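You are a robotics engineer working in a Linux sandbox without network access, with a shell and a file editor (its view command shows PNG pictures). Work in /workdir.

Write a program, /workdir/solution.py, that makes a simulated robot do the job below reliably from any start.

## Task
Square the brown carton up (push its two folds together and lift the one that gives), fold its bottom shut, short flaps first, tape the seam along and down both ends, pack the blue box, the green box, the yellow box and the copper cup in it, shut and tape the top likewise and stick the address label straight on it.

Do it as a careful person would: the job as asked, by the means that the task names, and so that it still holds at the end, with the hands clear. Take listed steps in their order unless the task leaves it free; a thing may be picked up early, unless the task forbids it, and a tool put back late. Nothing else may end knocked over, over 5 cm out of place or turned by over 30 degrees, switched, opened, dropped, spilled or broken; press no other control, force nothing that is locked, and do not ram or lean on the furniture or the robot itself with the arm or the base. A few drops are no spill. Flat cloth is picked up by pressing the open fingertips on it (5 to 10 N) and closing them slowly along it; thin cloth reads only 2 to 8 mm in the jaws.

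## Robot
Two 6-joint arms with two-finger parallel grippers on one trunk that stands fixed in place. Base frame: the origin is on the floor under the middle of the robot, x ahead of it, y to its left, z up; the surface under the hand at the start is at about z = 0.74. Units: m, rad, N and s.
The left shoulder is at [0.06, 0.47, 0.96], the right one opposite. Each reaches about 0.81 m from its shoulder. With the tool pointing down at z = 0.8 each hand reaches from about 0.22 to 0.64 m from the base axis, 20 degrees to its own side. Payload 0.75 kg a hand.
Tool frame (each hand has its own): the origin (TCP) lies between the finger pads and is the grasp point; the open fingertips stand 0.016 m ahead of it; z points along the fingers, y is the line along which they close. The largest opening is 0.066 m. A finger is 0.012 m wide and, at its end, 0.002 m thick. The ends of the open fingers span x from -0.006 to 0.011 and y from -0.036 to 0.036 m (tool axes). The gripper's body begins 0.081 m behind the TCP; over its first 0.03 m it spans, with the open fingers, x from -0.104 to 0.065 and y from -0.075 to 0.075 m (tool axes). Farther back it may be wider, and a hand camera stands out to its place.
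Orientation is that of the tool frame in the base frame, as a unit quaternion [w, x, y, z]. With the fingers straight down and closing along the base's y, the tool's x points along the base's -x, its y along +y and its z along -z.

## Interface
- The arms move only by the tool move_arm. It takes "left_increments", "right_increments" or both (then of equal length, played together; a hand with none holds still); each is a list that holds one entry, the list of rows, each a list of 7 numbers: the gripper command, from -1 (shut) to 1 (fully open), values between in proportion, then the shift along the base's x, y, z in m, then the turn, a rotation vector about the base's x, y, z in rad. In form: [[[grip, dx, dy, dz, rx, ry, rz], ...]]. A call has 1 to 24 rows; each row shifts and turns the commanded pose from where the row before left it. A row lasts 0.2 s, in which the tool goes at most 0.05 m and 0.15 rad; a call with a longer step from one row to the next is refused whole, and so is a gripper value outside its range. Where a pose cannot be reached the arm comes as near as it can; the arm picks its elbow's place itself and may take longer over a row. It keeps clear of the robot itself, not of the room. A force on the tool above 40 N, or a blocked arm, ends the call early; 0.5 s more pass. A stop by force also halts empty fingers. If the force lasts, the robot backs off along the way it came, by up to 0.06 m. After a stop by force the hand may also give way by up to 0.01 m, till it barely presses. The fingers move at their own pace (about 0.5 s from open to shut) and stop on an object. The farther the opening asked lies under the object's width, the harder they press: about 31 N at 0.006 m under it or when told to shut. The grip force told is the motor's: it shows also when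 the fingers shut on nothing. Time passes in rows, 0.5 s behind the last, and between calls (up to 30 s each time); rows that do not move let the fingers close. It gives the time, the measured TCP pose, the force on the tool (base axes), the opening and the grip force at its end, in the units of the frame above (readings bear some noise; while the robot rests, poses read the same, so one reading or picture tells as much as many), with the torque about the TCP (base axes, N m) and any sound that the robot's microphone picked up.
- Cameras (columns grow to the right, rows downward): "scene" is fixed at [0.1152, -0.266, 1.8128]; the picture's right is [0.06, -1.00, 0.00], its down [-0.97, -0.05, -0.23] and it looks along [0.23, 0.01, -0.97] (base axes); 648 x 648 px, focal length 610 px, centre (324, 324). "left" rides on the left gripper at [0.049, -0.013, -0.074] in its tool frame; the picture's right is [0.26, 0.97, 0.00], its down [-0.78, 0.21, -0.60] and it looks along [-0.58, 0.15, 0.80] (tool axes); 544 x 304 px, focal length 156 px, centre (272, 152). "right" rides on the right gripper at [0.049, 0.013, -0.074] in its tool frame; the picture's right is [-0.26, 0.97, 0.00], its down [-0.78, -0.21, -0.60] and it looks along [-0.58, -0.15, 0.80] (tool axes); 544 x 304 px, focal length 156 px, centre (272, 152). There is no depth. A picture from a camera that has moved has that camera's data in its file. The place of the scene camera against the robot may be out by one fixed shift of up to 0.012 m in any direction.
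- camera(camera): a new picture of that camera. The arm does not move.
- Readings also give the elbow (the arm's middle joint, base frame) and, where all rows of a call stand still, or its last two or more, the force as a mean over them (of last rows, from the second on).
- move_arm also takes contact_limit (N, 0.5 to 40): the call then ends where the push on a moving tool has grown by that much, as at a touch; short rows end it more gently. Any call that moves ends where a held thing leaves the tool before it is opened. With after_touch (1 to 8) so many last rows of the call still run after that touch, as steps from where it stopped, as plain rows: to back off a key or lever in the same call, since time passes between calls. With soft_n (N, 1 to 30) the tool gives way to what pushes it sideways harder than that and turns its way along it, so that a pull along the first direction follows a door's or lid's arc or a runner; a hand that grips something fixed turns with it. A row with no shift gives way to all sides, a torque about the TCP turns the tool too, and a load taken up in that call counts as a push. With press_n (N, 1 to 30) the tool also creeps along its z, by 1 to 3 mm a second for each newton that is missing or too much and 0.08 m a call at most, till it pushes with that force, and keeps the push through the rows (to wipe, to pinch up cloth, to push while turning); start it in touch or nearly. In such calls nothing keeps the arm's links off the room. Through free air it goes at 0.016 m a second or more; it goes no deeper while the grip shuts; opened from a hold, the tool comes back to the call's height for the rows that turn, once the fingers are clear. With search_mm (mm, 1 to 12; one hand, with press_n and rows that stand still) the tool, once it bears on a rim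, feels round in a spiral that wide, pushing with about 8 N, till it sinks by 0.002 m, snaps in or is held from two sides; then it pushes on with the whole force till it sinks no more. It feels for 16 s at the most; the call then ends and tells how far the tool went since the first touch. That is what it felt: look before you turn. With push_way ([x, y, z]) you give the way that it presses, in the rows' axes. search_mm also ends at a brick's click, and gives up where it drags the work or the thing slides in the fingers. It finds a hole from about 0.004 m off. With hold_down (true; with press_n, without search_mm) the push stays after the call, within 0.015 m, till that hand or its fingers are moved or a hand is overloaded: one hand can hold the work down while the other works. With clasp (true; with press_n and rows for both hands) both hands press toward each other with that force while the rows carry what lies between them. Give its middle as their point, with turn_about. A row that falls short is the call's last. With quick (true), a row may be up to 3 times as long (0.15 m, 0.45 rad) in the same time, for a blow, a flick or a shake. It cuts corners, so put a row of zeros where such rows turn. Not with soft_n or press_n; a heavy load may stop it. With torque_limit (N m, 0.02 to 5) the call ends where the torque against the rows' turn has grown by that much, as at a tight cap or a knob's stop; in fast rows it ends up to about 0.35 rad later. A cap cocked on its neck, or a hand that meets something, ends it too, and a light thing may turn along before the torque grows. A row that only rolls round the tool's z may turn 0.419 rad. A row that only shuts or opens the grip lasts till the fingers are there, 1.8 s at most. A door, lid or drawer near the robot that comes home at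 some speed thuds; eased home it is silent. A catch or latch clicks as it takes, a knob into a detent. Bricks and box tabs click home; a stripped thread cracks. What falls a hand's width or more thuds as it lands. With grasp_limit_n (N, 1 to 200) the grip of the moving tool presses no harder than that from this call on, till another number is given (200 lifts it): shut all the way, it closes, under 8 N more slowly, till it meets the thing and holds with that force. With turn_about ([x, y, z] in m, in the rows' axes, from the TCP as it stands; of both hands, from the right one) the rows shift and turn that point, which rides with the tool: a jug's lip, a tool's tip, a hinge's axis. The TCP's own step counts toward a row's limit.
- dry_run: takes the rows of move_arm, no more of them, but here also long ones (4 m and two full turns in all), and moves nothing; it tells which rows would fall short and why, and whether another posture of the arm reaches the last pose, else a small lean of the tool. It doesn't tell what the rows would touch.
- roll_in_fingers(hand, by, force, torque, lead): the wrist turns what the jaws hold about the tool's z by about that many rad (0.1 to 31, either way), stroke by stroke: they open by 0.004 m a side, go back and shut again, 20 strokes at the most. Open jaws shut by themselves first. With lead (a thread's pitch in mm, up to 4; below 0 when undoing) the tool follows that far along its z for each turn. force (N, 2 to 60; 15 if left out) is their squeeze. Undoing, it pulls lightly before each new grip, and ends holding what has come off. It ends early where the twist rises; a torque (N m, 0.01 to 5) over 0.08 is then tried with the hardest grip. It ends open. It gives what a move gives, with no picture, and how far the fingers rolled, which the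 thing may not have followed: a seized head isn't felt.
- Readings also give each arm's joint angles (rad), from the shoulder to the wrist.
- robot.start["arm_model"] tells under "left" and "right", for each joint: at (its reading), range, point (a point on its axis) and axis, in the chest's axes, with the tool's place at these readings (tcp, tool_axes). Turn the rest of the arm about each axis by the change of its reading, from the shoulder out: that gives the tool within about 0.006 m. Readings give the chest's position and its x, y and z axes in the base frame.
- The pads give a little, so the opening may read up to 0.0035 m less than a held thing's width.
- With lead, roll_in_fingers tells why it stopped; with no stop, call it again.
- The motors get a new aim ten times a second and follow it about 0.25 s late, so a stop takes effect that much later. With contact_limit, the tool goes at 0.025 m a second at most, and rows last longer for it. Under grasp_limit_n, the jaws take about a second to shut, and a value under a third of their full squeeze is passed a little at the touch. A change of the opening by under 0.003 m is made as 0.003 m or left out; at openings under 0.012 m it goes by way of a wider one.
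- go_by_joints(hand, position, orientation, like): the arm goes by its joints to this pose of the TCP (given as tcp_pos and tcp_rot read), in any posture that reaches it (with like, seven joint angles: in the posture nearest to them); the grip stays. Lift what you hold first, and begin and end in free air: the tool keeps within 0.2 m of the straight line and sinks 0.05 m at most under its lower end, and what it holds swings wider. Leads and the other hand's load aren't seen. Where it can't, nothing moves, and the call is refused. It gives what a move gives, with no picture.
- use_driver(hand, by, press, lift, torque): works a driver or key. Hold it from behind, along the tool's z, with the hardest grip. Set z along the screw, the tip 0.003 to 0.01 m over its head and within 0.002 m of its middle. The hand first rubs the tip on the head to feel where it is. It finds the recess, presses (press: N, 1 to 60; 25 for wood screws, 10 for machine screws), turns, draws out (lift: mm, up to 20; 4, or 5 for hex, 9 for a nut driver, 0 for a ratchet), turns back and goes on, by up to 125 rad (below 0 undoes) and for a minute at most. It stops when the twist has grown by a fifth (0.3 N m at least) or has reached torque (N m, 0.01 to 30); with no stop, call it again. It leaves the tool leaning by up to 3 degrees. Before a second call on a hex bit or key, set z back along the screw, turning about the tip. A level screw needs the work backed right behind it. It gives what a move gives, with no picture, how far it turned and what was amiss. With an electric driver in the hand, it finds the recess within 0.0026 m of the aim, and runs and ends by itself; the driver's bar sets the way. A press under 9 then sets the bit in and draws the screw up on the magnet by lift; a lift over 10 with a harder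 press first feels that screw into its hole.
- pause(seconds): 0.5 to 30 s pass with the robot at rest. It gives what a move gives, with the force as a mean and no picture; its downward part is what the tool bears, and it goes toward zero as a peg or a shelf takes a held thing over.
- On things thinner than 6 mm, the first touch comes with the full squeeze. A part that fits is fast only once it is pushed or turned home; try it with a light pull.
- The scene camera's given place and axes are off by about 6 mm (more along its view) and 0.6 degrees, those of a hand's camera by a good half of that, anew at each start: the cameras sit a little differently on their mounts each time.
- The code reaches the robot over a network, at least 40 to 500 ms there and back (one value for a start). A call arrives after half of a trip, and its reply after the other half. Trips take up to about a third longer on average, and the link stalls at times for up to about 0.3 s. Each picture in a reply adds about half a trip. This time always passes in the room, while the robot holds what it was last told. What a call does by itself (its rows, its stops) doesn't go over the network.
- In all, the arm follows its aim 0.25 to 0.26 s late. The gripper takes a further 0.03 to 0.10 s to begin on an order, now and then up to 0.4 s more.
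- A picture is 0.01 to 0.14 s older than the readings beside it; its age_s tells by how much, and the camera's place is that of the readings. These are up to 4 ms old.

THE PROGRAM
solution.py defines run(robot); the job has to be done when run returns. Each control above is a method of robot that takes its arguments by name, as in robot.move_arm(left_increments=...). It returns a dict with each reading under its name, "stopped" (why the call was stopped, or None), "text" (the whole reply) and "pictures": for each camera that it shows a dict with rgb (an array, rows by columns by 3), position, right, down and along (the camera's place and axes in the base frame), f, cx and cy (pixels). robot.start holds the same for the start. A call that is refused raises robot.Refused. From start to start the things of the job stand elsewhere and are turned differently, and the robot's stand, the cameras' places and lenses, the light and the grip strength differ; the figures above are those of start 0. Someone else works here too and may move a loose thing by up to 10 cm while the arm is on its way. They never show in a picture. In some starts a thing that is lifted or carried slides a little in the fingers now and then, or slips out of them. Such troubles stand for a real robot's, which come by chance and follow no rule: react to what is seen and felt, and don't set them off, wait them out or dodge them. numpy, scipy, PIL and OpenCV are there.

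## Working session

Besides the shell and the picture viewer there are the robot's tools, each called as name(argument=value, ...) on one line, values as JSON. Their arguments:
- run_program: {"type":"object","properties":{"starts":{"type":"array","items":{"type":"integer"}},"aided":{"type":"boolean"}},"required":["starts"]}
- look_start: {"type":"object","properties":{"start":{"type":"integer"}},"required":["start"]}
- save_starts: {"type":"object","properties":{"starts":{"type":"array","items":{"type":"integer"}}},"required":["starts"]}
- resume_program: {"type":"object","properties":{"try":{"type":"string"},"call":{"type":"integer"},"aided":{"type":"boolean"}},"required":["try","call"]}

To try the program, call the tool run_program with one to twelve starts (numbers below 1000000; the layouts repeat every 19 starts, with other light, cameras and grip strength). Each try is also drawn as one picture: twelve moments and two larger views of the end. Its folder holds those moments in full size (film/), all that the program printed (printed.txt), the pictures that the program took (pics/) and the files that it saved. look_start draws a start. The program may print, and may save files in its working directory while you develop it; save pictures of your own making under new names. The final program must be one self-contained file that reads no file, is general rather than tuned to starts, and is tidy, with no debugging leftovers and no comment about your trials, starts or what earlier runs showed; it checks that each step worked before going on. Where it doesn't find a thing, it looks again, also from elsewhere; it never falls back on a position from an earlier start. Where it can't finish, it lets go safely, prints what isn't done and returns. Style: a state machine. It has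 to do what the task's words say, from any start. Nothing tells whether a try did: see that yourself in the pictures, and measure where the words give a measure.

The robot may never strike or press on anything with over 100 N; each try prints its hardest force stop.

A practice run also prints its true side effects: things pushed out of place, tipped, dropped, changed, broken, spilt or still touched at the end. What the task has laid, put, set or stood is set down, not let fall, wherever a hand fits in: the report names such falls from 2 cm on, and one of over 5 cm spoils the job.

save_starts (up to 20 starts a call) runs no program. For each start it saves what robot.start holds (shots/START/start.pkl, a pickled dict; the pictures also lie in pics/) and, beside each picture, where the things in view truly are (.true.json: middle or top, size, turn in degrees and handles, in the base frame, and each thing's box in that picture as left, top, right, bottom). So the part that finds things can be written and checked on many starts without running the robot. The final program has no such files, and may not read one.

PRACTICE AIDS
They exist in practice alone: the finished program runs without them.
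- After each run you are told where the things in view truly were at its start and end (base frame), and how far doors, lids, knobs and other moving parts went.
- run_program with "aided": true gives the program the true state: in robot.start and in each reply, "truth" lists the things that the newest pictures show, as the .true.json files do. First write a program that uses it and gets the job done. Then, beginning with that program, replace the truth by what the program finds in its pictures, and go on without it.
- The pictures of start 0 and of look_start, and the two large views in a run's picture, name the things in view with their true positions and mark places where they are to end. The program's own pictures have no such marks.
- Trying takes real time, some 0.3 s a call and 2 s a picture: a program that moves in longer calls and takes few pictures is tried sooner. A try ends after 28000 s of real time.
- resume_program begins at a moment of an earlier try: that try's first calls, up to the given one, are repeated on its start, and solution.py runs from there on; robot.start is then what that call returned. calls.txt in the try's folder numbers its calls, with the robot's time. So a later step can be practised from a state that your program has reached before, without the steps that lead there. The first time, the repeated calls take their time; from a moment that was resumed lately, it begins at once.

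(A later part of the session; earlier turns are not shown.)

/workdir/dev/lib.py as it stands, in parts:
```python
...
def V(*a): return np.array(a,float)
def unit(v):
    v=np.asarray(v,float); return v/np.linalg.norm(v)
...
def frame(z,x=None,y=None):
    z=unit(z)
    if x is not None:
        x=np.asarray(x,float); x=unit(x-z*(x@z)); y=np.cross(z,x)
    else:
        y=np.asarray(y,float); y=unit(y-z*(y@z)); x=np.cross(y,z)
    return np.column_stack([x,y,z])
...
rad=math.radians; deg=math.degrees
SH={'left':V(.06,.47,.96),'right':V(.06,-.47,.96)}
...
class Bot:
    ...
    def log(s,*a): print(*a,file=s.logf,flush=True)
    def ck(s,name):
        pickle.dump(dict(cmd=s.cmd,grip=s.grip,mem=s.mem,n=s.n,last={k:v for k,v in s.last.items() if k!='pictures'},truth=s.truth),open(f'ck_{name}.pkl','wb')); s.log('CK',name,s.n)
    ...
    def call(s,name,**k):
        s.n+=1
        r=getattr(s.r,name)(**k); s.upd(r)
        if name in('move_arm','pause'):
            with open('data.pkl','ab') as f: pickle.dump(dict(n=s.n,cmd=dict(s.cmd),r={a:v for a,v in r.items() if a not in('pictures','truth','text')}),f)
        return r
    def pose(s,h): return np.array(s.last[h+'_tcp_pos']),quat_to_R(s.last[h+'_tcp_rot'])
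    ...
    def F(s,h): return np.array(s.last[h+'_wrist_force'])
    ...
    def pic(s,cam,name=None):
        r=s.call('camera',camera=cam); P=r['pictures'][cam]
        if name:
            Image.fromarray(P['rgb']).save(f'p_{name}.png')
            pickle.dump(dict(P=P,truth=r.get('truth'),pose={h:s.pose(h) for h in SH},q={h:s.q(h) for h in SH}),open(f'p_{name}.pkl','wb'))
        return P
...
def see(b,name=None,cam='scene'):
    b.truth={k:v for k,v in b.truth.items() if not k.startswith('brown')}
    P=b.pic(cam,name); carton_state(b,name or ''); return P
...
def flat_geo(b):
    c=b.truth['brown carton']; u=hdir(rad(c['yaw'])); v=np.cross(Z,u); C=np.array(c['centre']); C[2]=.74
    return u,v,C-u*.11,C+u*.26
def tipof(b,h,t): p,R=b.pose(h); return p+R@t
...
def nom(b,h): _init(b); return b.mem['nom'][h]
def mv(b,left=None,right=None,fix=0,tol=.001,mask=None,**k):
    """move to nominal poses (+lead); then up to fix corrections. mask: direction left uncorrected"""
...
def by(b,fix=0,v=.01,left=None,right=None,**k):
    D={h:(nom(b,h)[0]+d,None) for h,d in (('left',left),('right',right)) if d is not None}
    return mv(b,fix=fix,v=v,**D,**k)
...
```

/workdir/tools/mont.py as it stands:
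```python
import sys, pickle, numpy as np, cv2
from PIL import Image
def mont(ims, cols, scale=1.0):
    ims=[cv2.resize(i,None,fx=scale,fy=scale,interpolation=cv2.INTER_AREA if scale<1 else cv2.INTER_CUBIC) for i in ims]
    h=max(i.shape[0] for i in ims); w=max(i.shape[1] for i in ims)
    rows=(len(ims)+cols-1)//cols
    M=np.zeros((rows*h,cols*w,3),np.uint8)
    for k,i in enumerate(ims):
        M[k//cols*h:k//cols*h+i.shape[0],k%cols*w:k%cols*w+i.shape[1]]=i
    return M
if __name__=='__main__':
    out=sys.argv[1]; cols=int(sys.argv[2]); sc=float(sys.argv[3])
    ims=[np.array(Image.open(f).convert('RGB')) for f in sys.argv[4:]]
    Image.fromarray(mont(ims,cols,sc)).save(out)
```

```bash
cd /workdir; cd $(ls -d runs/*|tail -1); cat log.txt; python3 ../../tools/mont.py ../../view/a.png 2 1.1 p_r0.png p_r1.png p_l1.png
```

```text
27  l p 349,-67,771 e 3,-3,13 F -8,14,10 w 66  
[ 0.3471 -0.0403  0.7455]
33  r p 429,-250,782 e 0,0,0 F 2,-0,4 w 65 stopped in row 1 (right hand): the force on the tool passed its limit  
[ 0.002  -0.0132  0.0056]
[ 0.002  -0.0129  0.0057]
[ 0.0019 -0.0031  0.0069]
[0.0022 0.0017 0.006 ]
[0.0032 0.003  0.0059]
45  c[0.411, 0.011, 0.742] yaw-86.0 tilt0 fbf=0 kbf=0 ktf=0 kw=178 lbf=0 lw=2 rbf=0 rtf=0 rw=2
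CK a 45
46  r p 431,-234,782 e 3,-6,-5 F 7,-5,3 w 66  
[0.0031 0.003  0.0058] [ 0.3481 -0.0423  0.745 ]
47  c[0.411, 0.011, 0.742] yaw-86.0 tilt0 fbf=0 kbf=0 ktf=0 kw=178 lbf=0 lw=2 rbf=0 rtf=0 rw=2
48  r p 430,-234,782 e 3,-8,-10 F 8,-6,-2 w 66  
[0.0028 0.003  0.0059] [ 0.348  -0.0423  0.745 ]
49  c[0.411, 0.011, 0.742] yaw-86.0 tilt0 fbf=0 kbf=0 ktf=0 kw=178 lbf=0 lw=2 rbf=0 rtf=0 rw=2
50  r p 429,-233,782 e 1,-9,-15 F 11,-6,-8 w 66  
[0.0007 0.0032 0.0057] [ 0.3475 -0.0423  0.745 ]
51  c[0.41, 0.011, 0.742] yaw-86.0 tilt0 fbf=0 kbf=0 ktf=0 kw=178 lbf=0 lw=2 rbf=0 rtf=0 rw=2
52  r p 426,-233,783 e -1,-11,-19 F 11,-7,-12 w 66  
[-0.002   0.0029  0.0068] [ 0.3466 -0.0422  0.7455]
53  c[0.41, 0.01, 0.742] yaw-86.0 tilt0 fbf=0 kbf=0 ktf=0 kw=178 lbf=0 lw=2 rbf=0 rtf=0 rw=2
54  r p 426,-233,785 e -1,-13,-22 F 9,-9,-12 w 66  
[-0.0021  0.0029  0.0091] [ 0.3467 -0.0421  0.7463]
55  c[0.41, 0.01, 0.743] yaw-86.0 tilt1 fbf=1 kbf=0 ktf=0 kw=178 lbf=-0 lw=2 rbf=0 rtf=0 rw=2
56  r p 426,-233,789 e -1,-15,-22 F 11,-10,-13 w 66  
[-0.0017  0.0031  0.0135] [ 0.347  -0.0421  0.7479]
57  c[0.41, 0.01, 0.745] yaw-86.0 tilt2 fbf=1 kbf=0 ktf=0 kw=178 lbf=-1 lw=2 rbf=0 rtf=0 rw=2
58  r p 427,-232,792 e -0,-16,-24 F 10,-11,-13 w 66  
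[-0.0011  0.0035  0.0166] [ 0.3473 -0.0422  0.7487]
59  c[0.41, 0.011, 0.746] yaw-86.0 tilt2 fbf=2 kbf=0 ktf=0 kw=178 lbf=-1 lw=2 rbf=0 rtf=0 rw=2
60  r p 428,-232,798 e 1,-18,-24 F 12,-12,-14 w 66  
[-0.0002  0.0038  0.0218] [ 0.3477 -0.0419  0.7506]
61  c[0.41, 0.011, 0.748] yaw-86.0 tilt3 fbf=2 kbf=0 ktf=0 kw=178 lbf=-2 lw=2 rbf=0 rtf=0 rw=2
CK b 63
```

View /workdir/view/a.png

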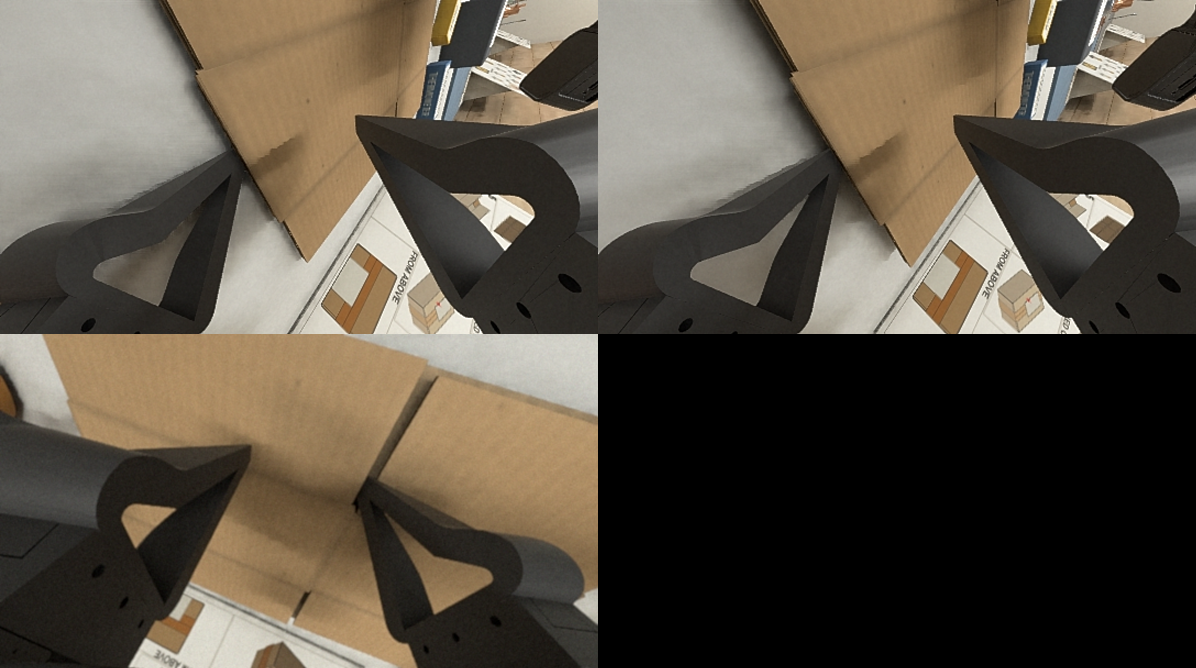

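```bash
cd /workdir
cat > solution.py <<'E'
import sys; sys.path.insert(0,'/workdir/dev')
from lib import *
def run(robot):
    b=Bot(robot)
    R=frame(-Z,y=Y)
    mv(b,right=[(V(.38,-.30,.9),R,-1)],left=(V(.35,.2,1.0),None)); mv(b,right=(V(.39,-.335,.775),R),fix=1)
    by(b,right=-Y*.2,v=.02); by(b,right=Z*.15,v=.04); see(b,'a')
    t=rad(50); tl=V(0,.033,.016)
    b.ck('0')
    for hL,hR in ((3.5,8.8),(2.5,10),(2.5,7.5),(4.5,10.5)):
        u,v,LF,RF=flat_geo(b)
        RR=frame(-u*math.sin(t)-Z*math.cos(t),x=-v); tr=V(0,-.033*np.sign(RR[2,1]),.016)
        RL=frame(u*math.sin(t)-Z*math.cos(t),x=-v); tl=V(0,-.033*np.sign(RL[2,1]),.016)
        pr=RF+u*.008+Z*hR*.001-RR@tr; pl=LF-u*.008+Z*hL*.001-RL@tl
        mv(b,right=(pr+Z*.04,RR,1),left=(pl+Z*.04,RL,1)); mv(b,right=(pr+Z*.008,RR),left=(pl+Z*.008,RL),fix=2); mv(b,right=(pr,RR),left=(pl,RL),fix=3,tol=.0006)
        for i in range(3): by(b,right=-u*.004,left=u*.004,fix=2,mask=u,tol=.0006)
        f=lambda:b.log('  ',tipof(b,'left',tl)-LF,tipof(b,'right',tr)-RF,b.F('left'),b.F('right'),b.last['stopped'],b.truth.get('brown carton left wall',{}).get('now'))
        b.log(hL,hR); f()
        for i in range(5):
            by(b,right=-u*.005,left=u*.005); f()
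            if b.last['stopped']: break
        see(b)
        for i in range(3):
            by(b,right=Z*.012); see(b); f()
        b.pic('right',f'r{hL}_{hR}'); b.pic('left',f'l{hL}_{hR}')
        if b.truth.get('brown carton left wall',{}).get('now',0)>4: break
        b.mem.pop('nom'); b.cmd={h:b.pose(h) for h in SH}
        by(b,right=-Z*.01); by(b,right=u*.02,left=-u*.02); by(b,right=Z*.05,left=Z*.05,v=.03); see(b)
    b.ck('b')
E
```

```text
(no output)
```

run_program(starts=[6], aided=true)

```text
start 6: the program ran to its end; ended at 113 s after 145 calls; force stops 0; side effects: spares carton right is still touched; picture: runs/014_start6/film.png
truly, at the start (base frame, m): brown carton middle [0.404, -0.076, 0.742], turned -85.0 degrees; blue box middle [0.508, 0.161, 0.756], turned -2.0 degrees; brown carton inside top [0.359, -0.08, 0.818], turned -85.0 degrees; green box middle [0.279, 0.096, 0.754], turned -139.0 degrees; yellow box middle [0.394, 0.172, 0.752], turned 152.0 degrees; copper cup middle [0.222, 0.193, 0.761], turned -90.0 degrees; address label middle [0.4, 0.306, 0.815], turned -93.0 degrees; brown carton left bottom flap middle [0.316, -0.048, 0.748], turned to 0.0 degrees (shut 90.0, open 0.0); brown carton front bottom flap middle [0.315, -0.084, 0.742], turned to 0.0 degrees (shut 90.0, open 0.0); brown carton left wall middle [0.401, -0.041, 0.748], turned to 2.0 degrees (shut 90.0, open 0.0); label feeder middle [0.426, 0.305, 0.777], turned -93.0 degrees; brown carton back bottom flap middle [0.328, -0.233, 0.751], turned to 0.0 degrees (shut 90.0, open 0.0); brown carton back wall middle [0.416, -0.225, 0.751], turned to 178.0 degrees (shut 90.0, open 0.0); brown carton left top flap middle [0.486, -0.034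, 0.748], turned to 0.0 degrees (shut 90.0, open 0.0); brown carton front top flap middle [0.492, -0.069, 0.742], turned to 0.0 degrees (shut 90.0, open 0.0); brown carton back top flap middle [0.505, -0.218, 0.751], turned to 0.0 degrees (shut 90.0, open 0.0)
truly, at the end (base frame, m): brown carton middle [0.416, -0.192, 0.771], turned -85.0 degrees; blue box middle [0.508, 0.161, 0.756], turned -2.0 degrees; brown carton inside top [0.369, -0.175, 0.845], turned -85.0 degrees; green box middle [0.279, 0.096, 0.754], turned -139.0 degrees; yellow box middle [0.394, 0.172, 0.752], turned 152.0 degrees; copper cup middle [0.222, 0.193, 0.761], turned -90.0 degrees; address label middle [0.4, 0.306, 0.815], turned -93.0 degrees; brown carton right wall middle [0.432, -0.369, 0.823], turned to 2.2 degrees (shut 90.0, open 0.0); brown carton back wall middle [0.429, -0.333, 0.82], turned to 177.8 degrees (shut 90.0, open 0.0); brown carton right bottom flap middle [0.347, -0.376, 0.823], turned to -0.0 degrees (shut 90.0, open 0.0); brown carton right top flap middle [0.516, -0.361, 0.823], turned to -0.0 degrees (shut 90.0, open 0.0); brown carton left wall middle [0.412, -0.156, 0.768], turned to 2.2 degrees (shut 90.0, open 0.0); brown carton back bottom flap middle [0.34, -0.341, 0.82], turned to 0.2 degrees (shut 90.0, open 0.0); brown carton back top flap middle [0.517, -0.325, 0.82], turned to 0.2 degrees (shut 90.0, open 0.0); brown carton left bottom flap middle [0.328, -0.164, 0.768], turned to 0.1 degrees (shut 90.0, open 0.0); brown carton left top flap middle [0.497, -0.148, 0.768], turned to 0.1 degrees (shut 90.0, open 0.0)
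truly, parts that move: brown carton left bottom flap turns from 90 (shut) to 0 (open) degrees: 0 at the start, 0 to 0.1 on the way, 0.1 at the end; brown carton front bottom flap turns from 90 (shut) to 0 (open) degrees: 0 at the start, 0 to 0 on the way, -0 at the end; brown carton left wall turns from 90 (shut) to 0 (open) degrees: 2 at the start, 2 to 2.2 on the way, 2.2 at the end; brown carton back bottom flap turns from 90 (shut) to 0 (open) degrees: 0 at the start, 0 to 0.2 on the way, 0.2 at the end; brown carton back wall turns from 90 (shut) to 0 (open) degrees: 178 at the start, 177.8 to 178 on the way, 177.8 at the end; brown carton left top flap turns from 90 (shut) to 0 (open) degrees: 0 at the start, 0 to 0.1 on the way, 0.1 at the end; brown carton front top flap turns from 90 (shut) to 0 (open) degrees: 0 at the start, 0 to 0 on the way, 0 at the end; brown carton back top flap turns from 90 (shut) to 0 (open) degrees: 0 at the start, 0 to 0.2 on the way, 0.2 at the end
```

```bash
cd /workdir; cd $(ls -d runs/*|tail -1); cut -c1-150 log.txt; python3 ../../tools/mont.py ../../view/a.png 2 1.0 $(ls p_r*.png|head -2) $(ls p_l*.png|head -2)
```

```text
6 a c[0.404, -0.076, 0.742] yaw-85.0 tilt0 fbf=0 kbf=0 ktf=0 kw=178 lbf=0 ltf=0 lw=2
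CK 0 6
3.5 8.8
   [ 0.0019 -0.0045  0.0048] [-0.0006  0.0022  0.0082] [-5.5  8.6  8.4] [-3.1 -0.7 -2. ] None 2.0
   [ 0.0022 -0.0082  0.0049] [-0.0016  0.0054  0.0084] [-6.4 10.6  9.9] [ 1.4 -3.1 -3.2] None 2.0
   [ 0.003  -0.0135  0.0054] [-0.0016  0.0108  0.0084] [-7.2  9.4 10.1] [ 1.9 -2.2 -4.2] None 2.0
   [ 0.0042 -0.0196  0.006 ] [-0.0012  0.0148  0.0084] [-6.6 10.1  9.6] [ 3.8 -1.4 -4.4] None 2.0
   [ 0.0051 -0.0234  0.0064] [-0.0008  0.0181  0.0081] [-5.8 11.4 11.2] [ 5.8 -4.3 -6.1] None 2.0
   [ 0.0056 -0.0289  0.0071] [-0.0015  0.0237  0.0082] [-6.7 10.5 12.3] [ 5.5 -3.8 -5. ] None 2.0
29  c[0.404, -0.077, 0.746] yaw-85.0 tilt2 fbf=0 ftf=0 kbf=0 ktf=0 kw=178 lbf=0 ltf=0 lw=2
31  c[0.404, -0.077, 0.748] yaw-85.0 tilt3 fbf=0 ftf=0 kbf=0 ktf=0 kw=178 lbf=0 ltf=0 lw=2
   [ 0.0056 -0.0291  0.0067] [-0.0014  0.025   0.015 ] [-5.9 10.6 12.8] [ 7.  -1.8 -8.9] None 2.0
33  c[0.405, -0.077, 0.752] yaw-85.0 tilt5 fbf=0 ftf=0 kbf=0 ktf=0 kw=178 lbf=0 ltf=0 lw=2
   [ 0.0059 -0.0293  0.0071] [-0.0012  0.0251  0.0257] [-6.4 12.4 16.9] [ 5.1  0.6 -8.5] None 2.0
35  c[0.405, -0.078, 0.755] yaw-85.0 tilt7 fbf=0 ftf=0 kbf=0 ktf=0 kw=178 lbf=0 ltf=0 lw=2
   [ 0.0062 -0.0298  0.0083] [-0.0007  0.0255  0.0389] [-5.9 10.7 16.9] [ 4.5 -1.4 -8.4] None 2.0
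41  c[0.404, -0.075, 0.763] yaw-85.0 tilt11 fbf=0 ftf=0 kw=178 lbf=0 ltf=0 lw=2 rbf=-0 rtf=-0 rw=2
2.5 10
   [-0.0001 -0.0034 -0.0001] [-0.0004  0.0051  0.0099] [-1.4  2.9  0.8] [ 1.  -1.7 -4. ] None 2.0
   [-0.0019 -0.0062  0.0008] [0.0001 0.0075 0.0101] [-5.9  8.5  3.6] [ 2.6 -2.5 -5. ] None 2.0
   [ 0.0013 -0.0122  0.0026] [0.0014 0.0107 0.0101] [-7.4 11.7  4.4] [ 5.4 -4.1 -4.4] None 2.0
   [ 0.0016 -0.0173  0.0031] [0.0009 0.0165 0.0101] [-6.2 10.1  4.6] [ 6.4 -2.7 -5. ] None 2.0
   [ 0.0015 -0.0224  0.0028] [0.0011 0.0216 0.0102] [-6.9 11.3  5.1] [ 6.2 -3.8 -4.3] None 2.1
   [ 0.001  -0.0289  0.0035] [-0.0006  0.0279  0.0098] [-7.1 10.   4.6] [ 7.  -0.7 -6.4] None 2.1
64  c[0.406, -0.105, 0.756] yaw-84.0 tilt6 kbf=0 ktf=0 kw=178 lbf=0 ltf=0 lw=2 rbf=-0 rtf=-0 rw=2
66  c[0.407, -0.105, 0.759] yaw-84.0 tilt7 kbf=0 ktf=0 kw=178 lbf=0 ltf=0 lw=2 rbf=-0 rtf=-0 rw=2
   [ 0.001  -0.0295  0.0037] [0.0007 0.0295 0.02  ] [-6.4  8.5  4.4] [ 7.2 -0.7 -7.2] None 2.1
68  c[0.407, -0.107, 0.76] yaw-84.0 tilt10 kbf=0 ktf=0 kw=178 lbf=0 ltf=0 lw=2 rbf=-0 rtf=-0 rw=2
   [ 0.0008 -0.0303  0.0039] [0.0002 0.0295 0.0313] [-6.2  6.9  4.3] [ 6.1  0.3 -6.2] None 2.1
70  c[0.407, -0.106, 0.763] yaw-84.0 tilt11 kbf=0 ktf=0 kw=178 lbf=0 ltf=0 lw=2 rbf=-0 rtf=-0 rw=2
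   [ 0.001  -0.0306  0.004 ] [0.0006 0.0295 0.0428] [-5.9  6.   4.4] [ 6.2  0.7 -6.9] None 2.1
76  c[0.407, -0.113, 0.771] yaw-85.0 tilt15 fbf=-0 ftf=0 kbf=0 ktf=0 kw=178 lbf=0 ltf=0 lw=2
2.5 7.5
   [ 0.0013 -0.0044  0.0019] [0.0003 0.0055 0.0078] [-3.2  5.   3.1] [-6.9 -0.2  3.2] None 2.1
   [ 0.0006 -0.0065  0.0012] [-0.0003  0.0094  0.0077] [-6.3 10.2  4.7] [-2.  -2.6  2.2] None 2.1
   [ 0.0015 -0.0122  0.0013] [0.0005 0.0138 0.0076] [-6.3  9.   3.6] [ 1.7 -1.7  0.8] None 2.1
   [ 0.002  -0.0168  0.001 ] [0.0008 0.0188 0.0073] [-6.3  9.6  4.4] [ 0.2 -2.4  0.6] None 2.1
   [ 0.0028 -0.0216  0.0011] [0.0015 0.0237 0.0074] [-7.6 10.5  4.7] [-0.8 -1.2  1.2] None 2.2
   [ 0.0027 -0.0271  0.0012] [0.0013 0.0304 0.0076] [-7.5 10.2  4.9] [ 0.1 -2.7  2.4] None 2.2
98  c[0.41, -0.141, 0.753] yaw-84.0 tilt6 fbf=-0 ftf=0 kbf=0 ktf=0 kw=178 lbf=0 ltf=0 lw=2
100  c[0.409, -0.141, 0.754] yaw-84.0 tilt6 fbf=-0 ftf=0 kbf=0 ktf=0 kw=178 lbf=0 ltf=0 lw=2
   [ 0.0025 -0.0276  0.0012] [-0.0017  0.0308  0.0107] [-5.8  8.3  4.4] [ 7.1 -0.7 -7.2] None 2.2
102  c[0.409, -0.141, 0.757] yaw-84.0 tilt8 fbf=-0 ftf=0 kbf=0 ktf=0 kw=178 lbf=0 ltf=0 lw=2
   [ 0.0019 -0.0284  0.0013] [-0.0019  0.0308  0.0218] [-6.   8.8  5. ] [ 7.5  0.2 -6.6] None 2.2
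104  c[0.409, -0.141, 0.76] yaw-84.0 tilt10 fbf=-0 ftf=0 kbf=0 ktf=0 kw=178 lbf=0 ltf=0 lw=2
   [ 0.0021 -0.0287  0.0014] [-0.0021  0.0308  0.0335] [-5.7  6.5  4.2] [ 7.2 -0.3 -6.7] None 2.2
110  c[0.409, -0.155, 0.769] yaw-84.0 tilt15 fbf=-0 ftf=0 kbf=0 ktf=0 kw=178 lbf=0 ltf=0 lw=2
4.5 10.5
   [-0.0002 -0.003   0.0035] [-0.0003  0.0026  0.0105] [-7.9  8.   5. ] [ 7.5 -2.5 -6.4] None 2.2
   [ 0.0027 -0.0063  0.0048] [-0.0004  0.006   0.0099] [-8.  10.9  4.8] [ 7.6 -2.5 -6. ] None 2.2
   [ 0.0057 -0.01    0.0054] [-0.0001  0.0106  0.0103] [-7.  10.5  5.9] [ 6.9 -4.5 -6. ] None 2.2
   [ 0.007  -0.0145  0.006 ] [-0.0013  0.0164  0.0106] [-7.3 11.4  7.3] [ 8.2 -3.3 -5.9] None 2.2
   [ 0.0073 -0.0198  0.0061] [-0.001   0.0205  0.011 ] [-6.7 10.3  6.4] [ 7.3 -3.  -5.6] None 2.2
   [ 0.0079 -0.0253  0.0064] [-0.0013  0.0261  0.0111] [-7.2 13.   7.3] [ 8.7 -3.7 -6.3] None 2.2
133  c[0.415, -0.178, 0.752] yaw-85.0 tilt5 fbf=-0 ftf=0 kbf=0 ktf=0 kw=178 lbf=0 ltf=0 lw=2
135  c[0.415, -0.179, 0.755] yaw-84.0 tilt7 fbf=-0 ftf=0 kbf=0 ktf=0 kw=178 lbf=0 ltf=0 lw=2
   [ 0.0077 -0.0259  0.0064] [-0.0005  0.0279  0.0222] [-6.9  9.7  6.9] [ 6.  -1.6 -7. ] None 2.2
137  c[0.415, -0.179, 0.759] yaw-84.0 tilt9 fbf=-0 ftf=0 kbf=0 ktf=0 kw=178 lbf=0 ltf=0 lw=2
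   [ 0.0075 -0.0264  0.0067] [-0.0006  0.0278  0.0339] [-5.8  8.9  6.5] [ 7.4 -1.2 -5.8] None 2.2
139  c[0.415, -0.179, 0.762] yaw-84.0 tilt11 fbf=-0 ftf=0 kbf=0 ktf=0 kw=178 lbf=0 ltf=0 lw=2
   [ 0.0073 -0.0268  0.0067] [-0.0007  0.0282  0.0456] [-5.4  8.1  5.8] [ 7.1 -0.6 -5.9] None 2.2
145  c[0.416, -0.192, 0.771] yaw-85.0 tilt15 fbf=-0 ftf=0 kbf=0 ktf=0 kw=178 lbf=0 ltf=0 lw=2 rbf=-0
CK b 145
```

View /workdir/view/a.png

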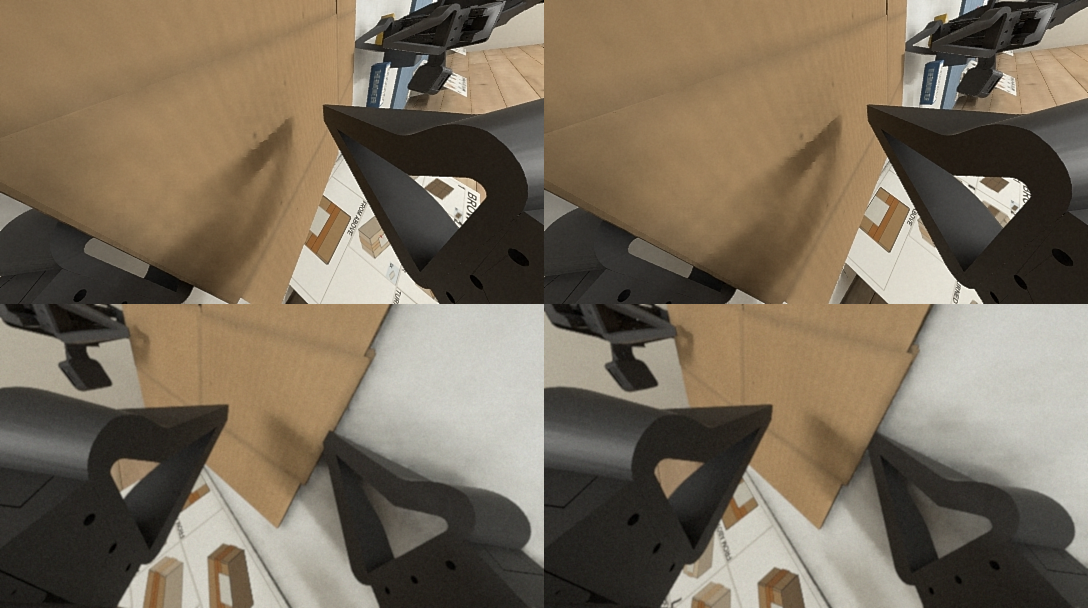

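```bash
cd /workdir
cat >> dev/lib.py <<'E'
def probe(b,h,d,dist=.03,lim=4.,v=.003):
    """move along d until contact; nominal := measured"""
    p0=nom(b,h); r=by(b,**{h:unit(d)*dist},v=v,contact_limit=lim)
    return bool(r['stopped'])
def lw(b): return b.truth.get('brown carton left wall',{}).get('now')
def mm(v): return ','.join(f'{x*1000:.1f}' for x in v)
def ff(v): return ','.join(f'{x:.0f}' for x in v)
E
cat > solution.py <<'E'
import sys; sys.path.insert(0,'/workdir/dev')
from lib import *
def run(robot):
    b=Bot(robot,ck='/workdir/runs/014_start6/ck_0.pkl')
    u,v,LF,RF=flat_geo(b)
    t=rad(45); RL=frame(u*math.sin(t)-Z*math.cos(t),x=-v); tl=V(0,-.033*np.sign(RL[2,1]),.016)
    t=rad(18); RR=frame(-u*math.sin(t)-Z*math.cos(t),x=-v); tr=V(0,0,.016)
    pr=RF+u*.012-RR@tr; pl=LF-u*.008-RL@tl
    f=lambda s='':b.log(b.n,s,f"{b.last['clock']:.0f}",mm(tipof(b,'left',tl)-LF),'|',mm(tipof(b,'right',tr)-RF),'|',ff(b.F('left')),'|',ff(b.F('right')),(b.last['stopped'] or '')[:50],lw(b))
    mv(b,right=(pr+Z*.05,RR,-1),left=(pl+Z*.05,RL,1)); mv(b,right=(pr+Z*.02,RR),left=(pl+Z*.02,RL),fix=2)
    probe(b,'left',-Z); f('pl'); zl=b.pose('left')[0][2]; probe(b,'right',-Z); f('pr'); zr=b.pose('right')[0][2]
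    pl[2]=zl+.002; pr[2]=zr+.004
    mv(b,left=(pl,RL),right=(pr,RR),fix=4,tol=.0006); f()
    for i in range(3): by(b,right=-u*.004,left=u*.003,fix=2,mask=u,tol=.0006); f()
    b.pic('right','r0'); b.pic('left','l0'); b.ck('a')
    for i in range(5):
        by(b,right=-u*.006,left=u*.006); f()
        if b.last['stopped']: break
    see(b)
    for i in range(3):
        by(b,right=Z*.01); see(b); f()
    for i in range(4):
        b.call('pause',seconds=5); see(b); f()
    b.pic('right','r1'); b.pic('left','l1'); b.ck('b')
E
sed -i 's/^def see(b,name=None,cam=.scene.):/def see(b,name=None,cam="scene",log=None):/; s/P=b.pic(cam,name); carton_state(b,name or ..); return P/P=b.pic(cam,name)\n    if name or log: carton_state(b,name or "")\n    return P/' dev/lib.py; grep -A5 'def see' dev/lib.py
```

```text
def see(b,name=None,cam="scene",log=None):
    b.truth={k:v for k,v in b.truth.items() if not k.startswith('brown')}
    P=b.pic(cam,name)
    if name or log: carton_state(b,name or "")
    return P
def settle(b,tol=.002,n=3,**W):
```

resume_program(try="runs/014_start6", call=6, aided=true)

```text
start 6: the program ran to its end; ended at 61 s after 44 calls; force stops 0; side effects: spares carton left is still touched; picture: runs/015_start6/film.png
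truly, at the start (base frame, m): brown carton middle [0.404, -0.076, 0.742], turned -85.0 degrees; blue box middle [0.508, 0.161, 0.756], turned -2.0 degrees; brown carton inside top [0.359, -0.08, 0.818], turned -85.0 degrees; green box middle [0.279, 0.096, 0.754], turned -139.0 degrees; yellow box middle [0.394, 0.172, 0.752], turned 152.0 degrees; copper cup middle [0.222, 0.193, 0.761], turned -90.0 degrees; address label middle [0.4, 0.306, 0.815], turned -93.0 degrees; brown carton left bottom flap middle [0.316, -0.048, 0.748], turned to 0.0 degrees (shut 90.0, open 0.0); brown carton front bottom flap middle [0.315, -0.084, 0.742], turned to 0.0 degrees (shut 90.0, open 0.0); brown carton left wall middle [0.401, -0.041, 0.748], turned to 2.0 degrees (shut 90.0, open 0.0); label feeder middle [0.426, 0.305, 0.777], turned -93.0 degrees; brown carton back bottom flap middle [0.328, -0.233, 0.751], turned to 0.0 degrees (shut 90.0, open 0.0); brown carton back wall middle [0.416, -0.225, 0.751], turned to 178.0 degrees (shut 90.0, open 0.0); brown carton left top flap middle [0.486, -0.034, 0.748], turned to 0.0 degrees (shut 90.0, open 0.0); brown carton front top flap middle [0.492, -0.069, 0.742], turned to 0.0 degrees (shut 90.0, open 0.0); brown carton back top flap middle [0.505, -0.218, 0.751], turned to 0.0 degrees (shut 90.0, open 0.0)
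truly, at the end (base frame, m): brown carton middle [0.404, -0.073, 0.742], turned -86.0 degrees; blue box middle [0.508, 0.161, 0.756], turned -2.0 degrees; brown carton inside top [0.359, -0.076, 0.818], turned -86.0 degrees; green box middle [0.279, 0.096, 0.754], turned -139.0 degrees; yellow box middle [0.394, 0.172, 0.752], turned 152.0 degrees; copper cup middle [0.222, 0.193, 0.761], turned -90.0 degrees; address label middle [0.4, 0.306, 0.815], turned -93.0 degrees; brown carton left wall middle [0.402, -0.038, 0.748], turned to 2.0 degrees (shut 90.0, open 0.0); brown carton left top flap middle [0.486, -0.033, 0.748], turned to 0.0 degrees (shut 90.0, open 0.0); brown carton back wall middle [0.413, -0.223, 0.751], turned to 178.0 degrees (shut 90.0, open 0.0); brown carton left bottom flap middle [0.317, -0.044, 0.748], turned to -0.0 degrees (shut 90.0, open 0.0); brown carton front top flap middle [0.492, -0.067, 0.742], turned to 0.1 degrees (shut 90.0, open 0.0); brown carton front bottom flap middle [0.315, -0.079, 0.742], turned to 0.1 degrees (shut 90.0, open 0.0); brown carton back top flap middle [0.502, -0.217, 0.751], turned to 0.0 degrees (shut 90.0, open 0.0); brown carton back bottom flap middle [0.325, -0.228, 0.751], turned to 0.0 degrees (shut 90.0, open 0.0); red tape gun middle [0.373, -0.613, 0.769], turned 1.0 degrees
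truly, parts that move: brown carton left bottom flap turns from 90 (shut) to 0 (open) degrees: 0 at the start, 0 to 0 on the way, -0 at the end; brown carton front bottom flap turns from 90 (shut) to 0 (open) degrees: 0 at the start, 0 to 0.1 on the way, 0.1 at the end; brown carton left wall turns from 90 (shut) to 0 (open) degrees: 2 at the start, 2 to 2 on the way, 2 at the end; brown carton back bottom flap turns from 90 (shut) to 0 (open) degrees: 0 at the start, 0 to 0 on the way, 0 at the end; brown carton back wall turns from 90 (shut) to 0 (open) degrees: 178 at the start, 178 to 178 on the way, 178 at the end; brown carton left top flap turns from 90 (shut) to 0 (open) degrees: 0 at the start, 0 to 0 on the way, 0 at the end; brown carton front top flap turns from 90 (shut) to 0 (open) degrees: 0 at the start, 0 to 0.2 on the way, 0.1 at the end; brown carton back top flap turns from 90 (shut) to 0 (open) degrees: 0 at the start, 0 to 0 on the way, 0 at the end
```

```bash
cd /workdir; cd $(ls -d runs/*|tail -1); cut -c1-150 log.txt; python3 ../../tools/mont.py ../../view/a.png 2 1.0 p_r0.png p_r1.png p_l0.png p_l1.png
```

```text
11 pl 16 -0.8,6.8,-1.5 | 0.8,-12.5,17.6 | -1,0,2 | -4,0,-1 stopped in row 10 (left hand): the force on the to 2.0
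12 pr 18 -0.9,6.9,-1.3 | 1.4,-12.6,8.9 | -1,-0,0 | 0,-0,-2 stopped in row 6 (right hand): the force on the to 2.0
17  22 -0.4,7.9,0.4 | 3.0,-11.9,15.0 | 2,-4,-3 | -3,-0,-3  2.0
20  24 0.6,5.4,2.4 | 3.5,-8.8,14.0 | 3,-3,-3 | 5,0,-0  2.0
23  27 0.5,2.9,3.5 | 0.8,-4.5,13.3 | -6,6,3 | 4,-1,0  2.0
26  29 3.3,-0.9,5.1 | -1.1,-1.9,12.8 | -5,11,12 | -2,-3,2  2.0
CK a 28
29  31 4.9,-2.9,5.0 | -0.8,-3.3,12.4 | -11,19,17 | -4,-10,2  2.0
30  32 7.9,-4.9,4.9 | 0.8,-5.0,11.8 | -14,28,21 | -4,-18,4  2.0
31  32 8.9,-16.5,6.5 | -0.3,5.3,13.0 | -6,14,14 | -4,-12,3  2.0
32  33 8.8,-23.1,7.3 | 0.3,13.1,14.3 | -5,11,11 | -4,-7,3  2.0
33  34 6.5,-30.6,7.1 | -3.4,28.3,14.9 | -6,11,12 | -6,-3,4  2.0
36  35 6.5,-31.0,7.1 | -6.4,27.9,14.9 | -6,11,11 | -2,-0,-4  2.0
38  36 6.6,-31.1,7.0 | -7.5,27.9,23.4 | -5,10,10 | 0,1,-6  2.0
40  37 6.6,-31.4,7.1 | -7.2,27.9,32.2 | -5,10,11 | -1,-0,-5  2.0
42  43 6.4,-32.2,7.0 | -5.7,28.5,33.8 | -4,7,10 | 1,-0,-4  2.0
44  48 6.6,-32.9,6.8 | -4.5,28.7,35.1 | -2,5,10 | 2,1,-4  2.0
46  54 6.6,-33.3,6.8 | -4.3,28.8,36.1 | -1,4,10 | 1,0,-4  2.0
48  60 6.8,-33.7,6.7 | -3.7,29.2,37.2 | -1,5,10 | 2,1,-3  2.0
CK b 50
```

View /workdir/view/a.png

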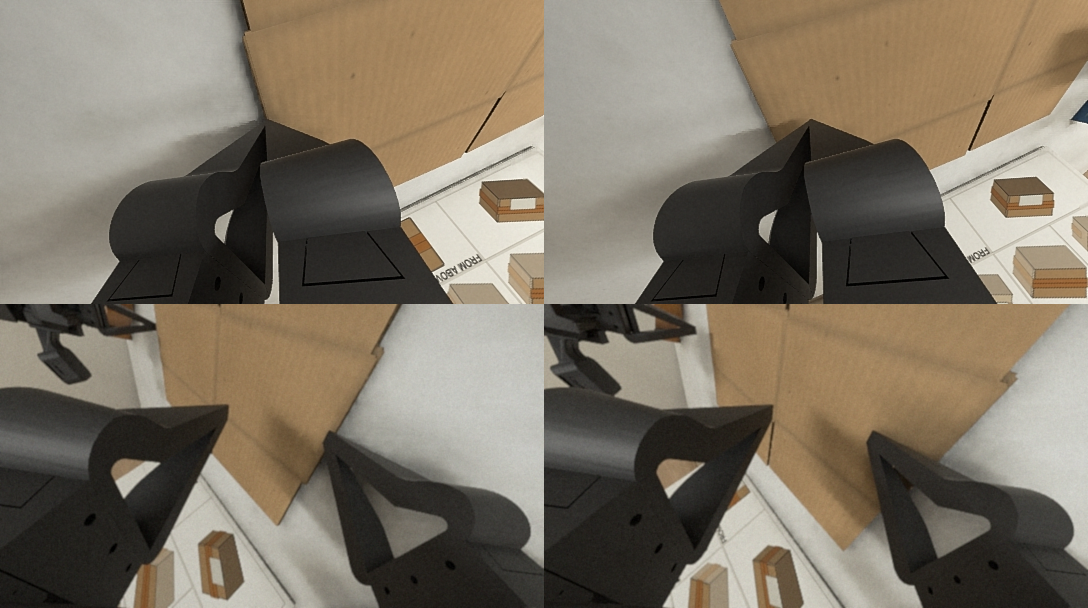

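```bash
cd /workdir; ls runs/006_start6 | head -40 | tr '\n' ' '; python3 - <<'E'
import pickle,glob,sys
sys.path.insert(0,'/workdir/dev')
from lib import *
fs=sorted(glob.glob('runs/006_start6/p_*.pkl')); print(len(fs))
d=pickle.load(open(fs[0],'rb')); print(fs[0],{k:v for k,v in d['P'].items() if k!='rgb'})
for t in d['truth'][:30]: print({k:v for k,v in t.items() if k in('name','centre','size','yaw','box','picture','camera','boxes')})
print(d['truth'][0].keys())
E
python3 tools/mont.py view/a.png 3 0.8 $(ls runs/006_start6/p_*.png | awk 'NR%3==0' | head -9)
```

```text
calls.txt data.pkl film film.png log.txt p_l00.pkl p_l00.png p_l03.pkl p_l03.png p_l06.pkl p_l06.png p_l09.pkl p_l09.png p_l12.pkl p_l12.png p_l15.pkl p_l15.png p_l18.pkl p_l18.png p_l21.pkl p_l21.png p_l24.pkl p_l24.png p_l27.pkl p_l27.png p_l30.pkl p_l30.png p_l33.pkl p_l33.png p_l36.pkl p_l36.png p_l39.pkl p_l39.png p_r00.pkl p_r00.png p_r03.pkl p_r03.png p_r06.pkl p_r06.png p_r09.pkl 28
runs/006_start6/p_l00.pkl {'position': array([0.3567, 0.0079, 0.9238]), 'right': array([ 0.5717,  0.8009, -0.1782]), 'down': array([ 0.4305, -0.1079,  0.8961]), 'along': array([ 0.6984, -0.589 , -0.4065]), 'f': 156.1, 'cx': 272.0, 'cy': 152.0, 'age_s': 0.043}
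{'name': 'brown carton', 'centre': [0.404, -0.076, 0.742], 'size': [0.22, 0.101, 0.004], 'yaw': -85.0}
{'name': 'blue box', 'centre': [0.508, 0.161, 0.756], 'size': [0.105, 0.042, 0.032], 'yaw': -2.0}
{'name': 'brown carton inside', 'size': [0.208, 0.138], 'yaw': -85.0}
{'name': 'green box', 'centre': [0.279, 0.096, 0.754], 'size': [0.07, 0.052, 0.028], 'yaw': -139.0}
{'name': 'yellow box', 'centre': [0.394, 0.172, 0.752], 'size': [0.06, 0.036, 0.024], 'yaw': 152.0}
{'name': 'copper cup', 'centre': [0.222, 0.193, 0.761], 'size': [0.052, 0.051, 0.042], 'yaw': -90.0}
{'name': 'address label', 'centre': [0.4, 0.306, 0.815], 'size': [0.076, 0.114, 0.0], 'yaw': -93.0}
{'name': 'red tape gun', 'centre': [0.375, -0.423, 0.769], 'size': [0.307, 0.125, 0.058], 'yaw': 1.0}
{'name': 'brown carton left wall', 'centre': [0.401, -0.041, 0.748]}
{'name': 'brown carton left top flap', 'centre': [0.486, -0.034, 0.748]}
{'name': 'brown carton front top flap', 'centre': [0.492, -0.069, 0.742]}
{'name': 'brown carton left bottom flap', 'centre': [0.316, -0.048, 0.748]}
{'name': 'brown carton front bottom flap', 'centre': [0.315, -0.084, 0.742]}
{'name': 'brown carton back wall', 'centre': [0.416, -0.225, 0.751]}
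{'name': 'brown carton back bottom flap', 'centre': [0.328, -0.233, 0.751]}
{'name': 'brown carton back top flap', 'centre': [0.505, -0.218, 0.751]}
dict_keys(['name', 'centre', 'size', 'yaw', 'tilt', 'foot_top_z'])
```

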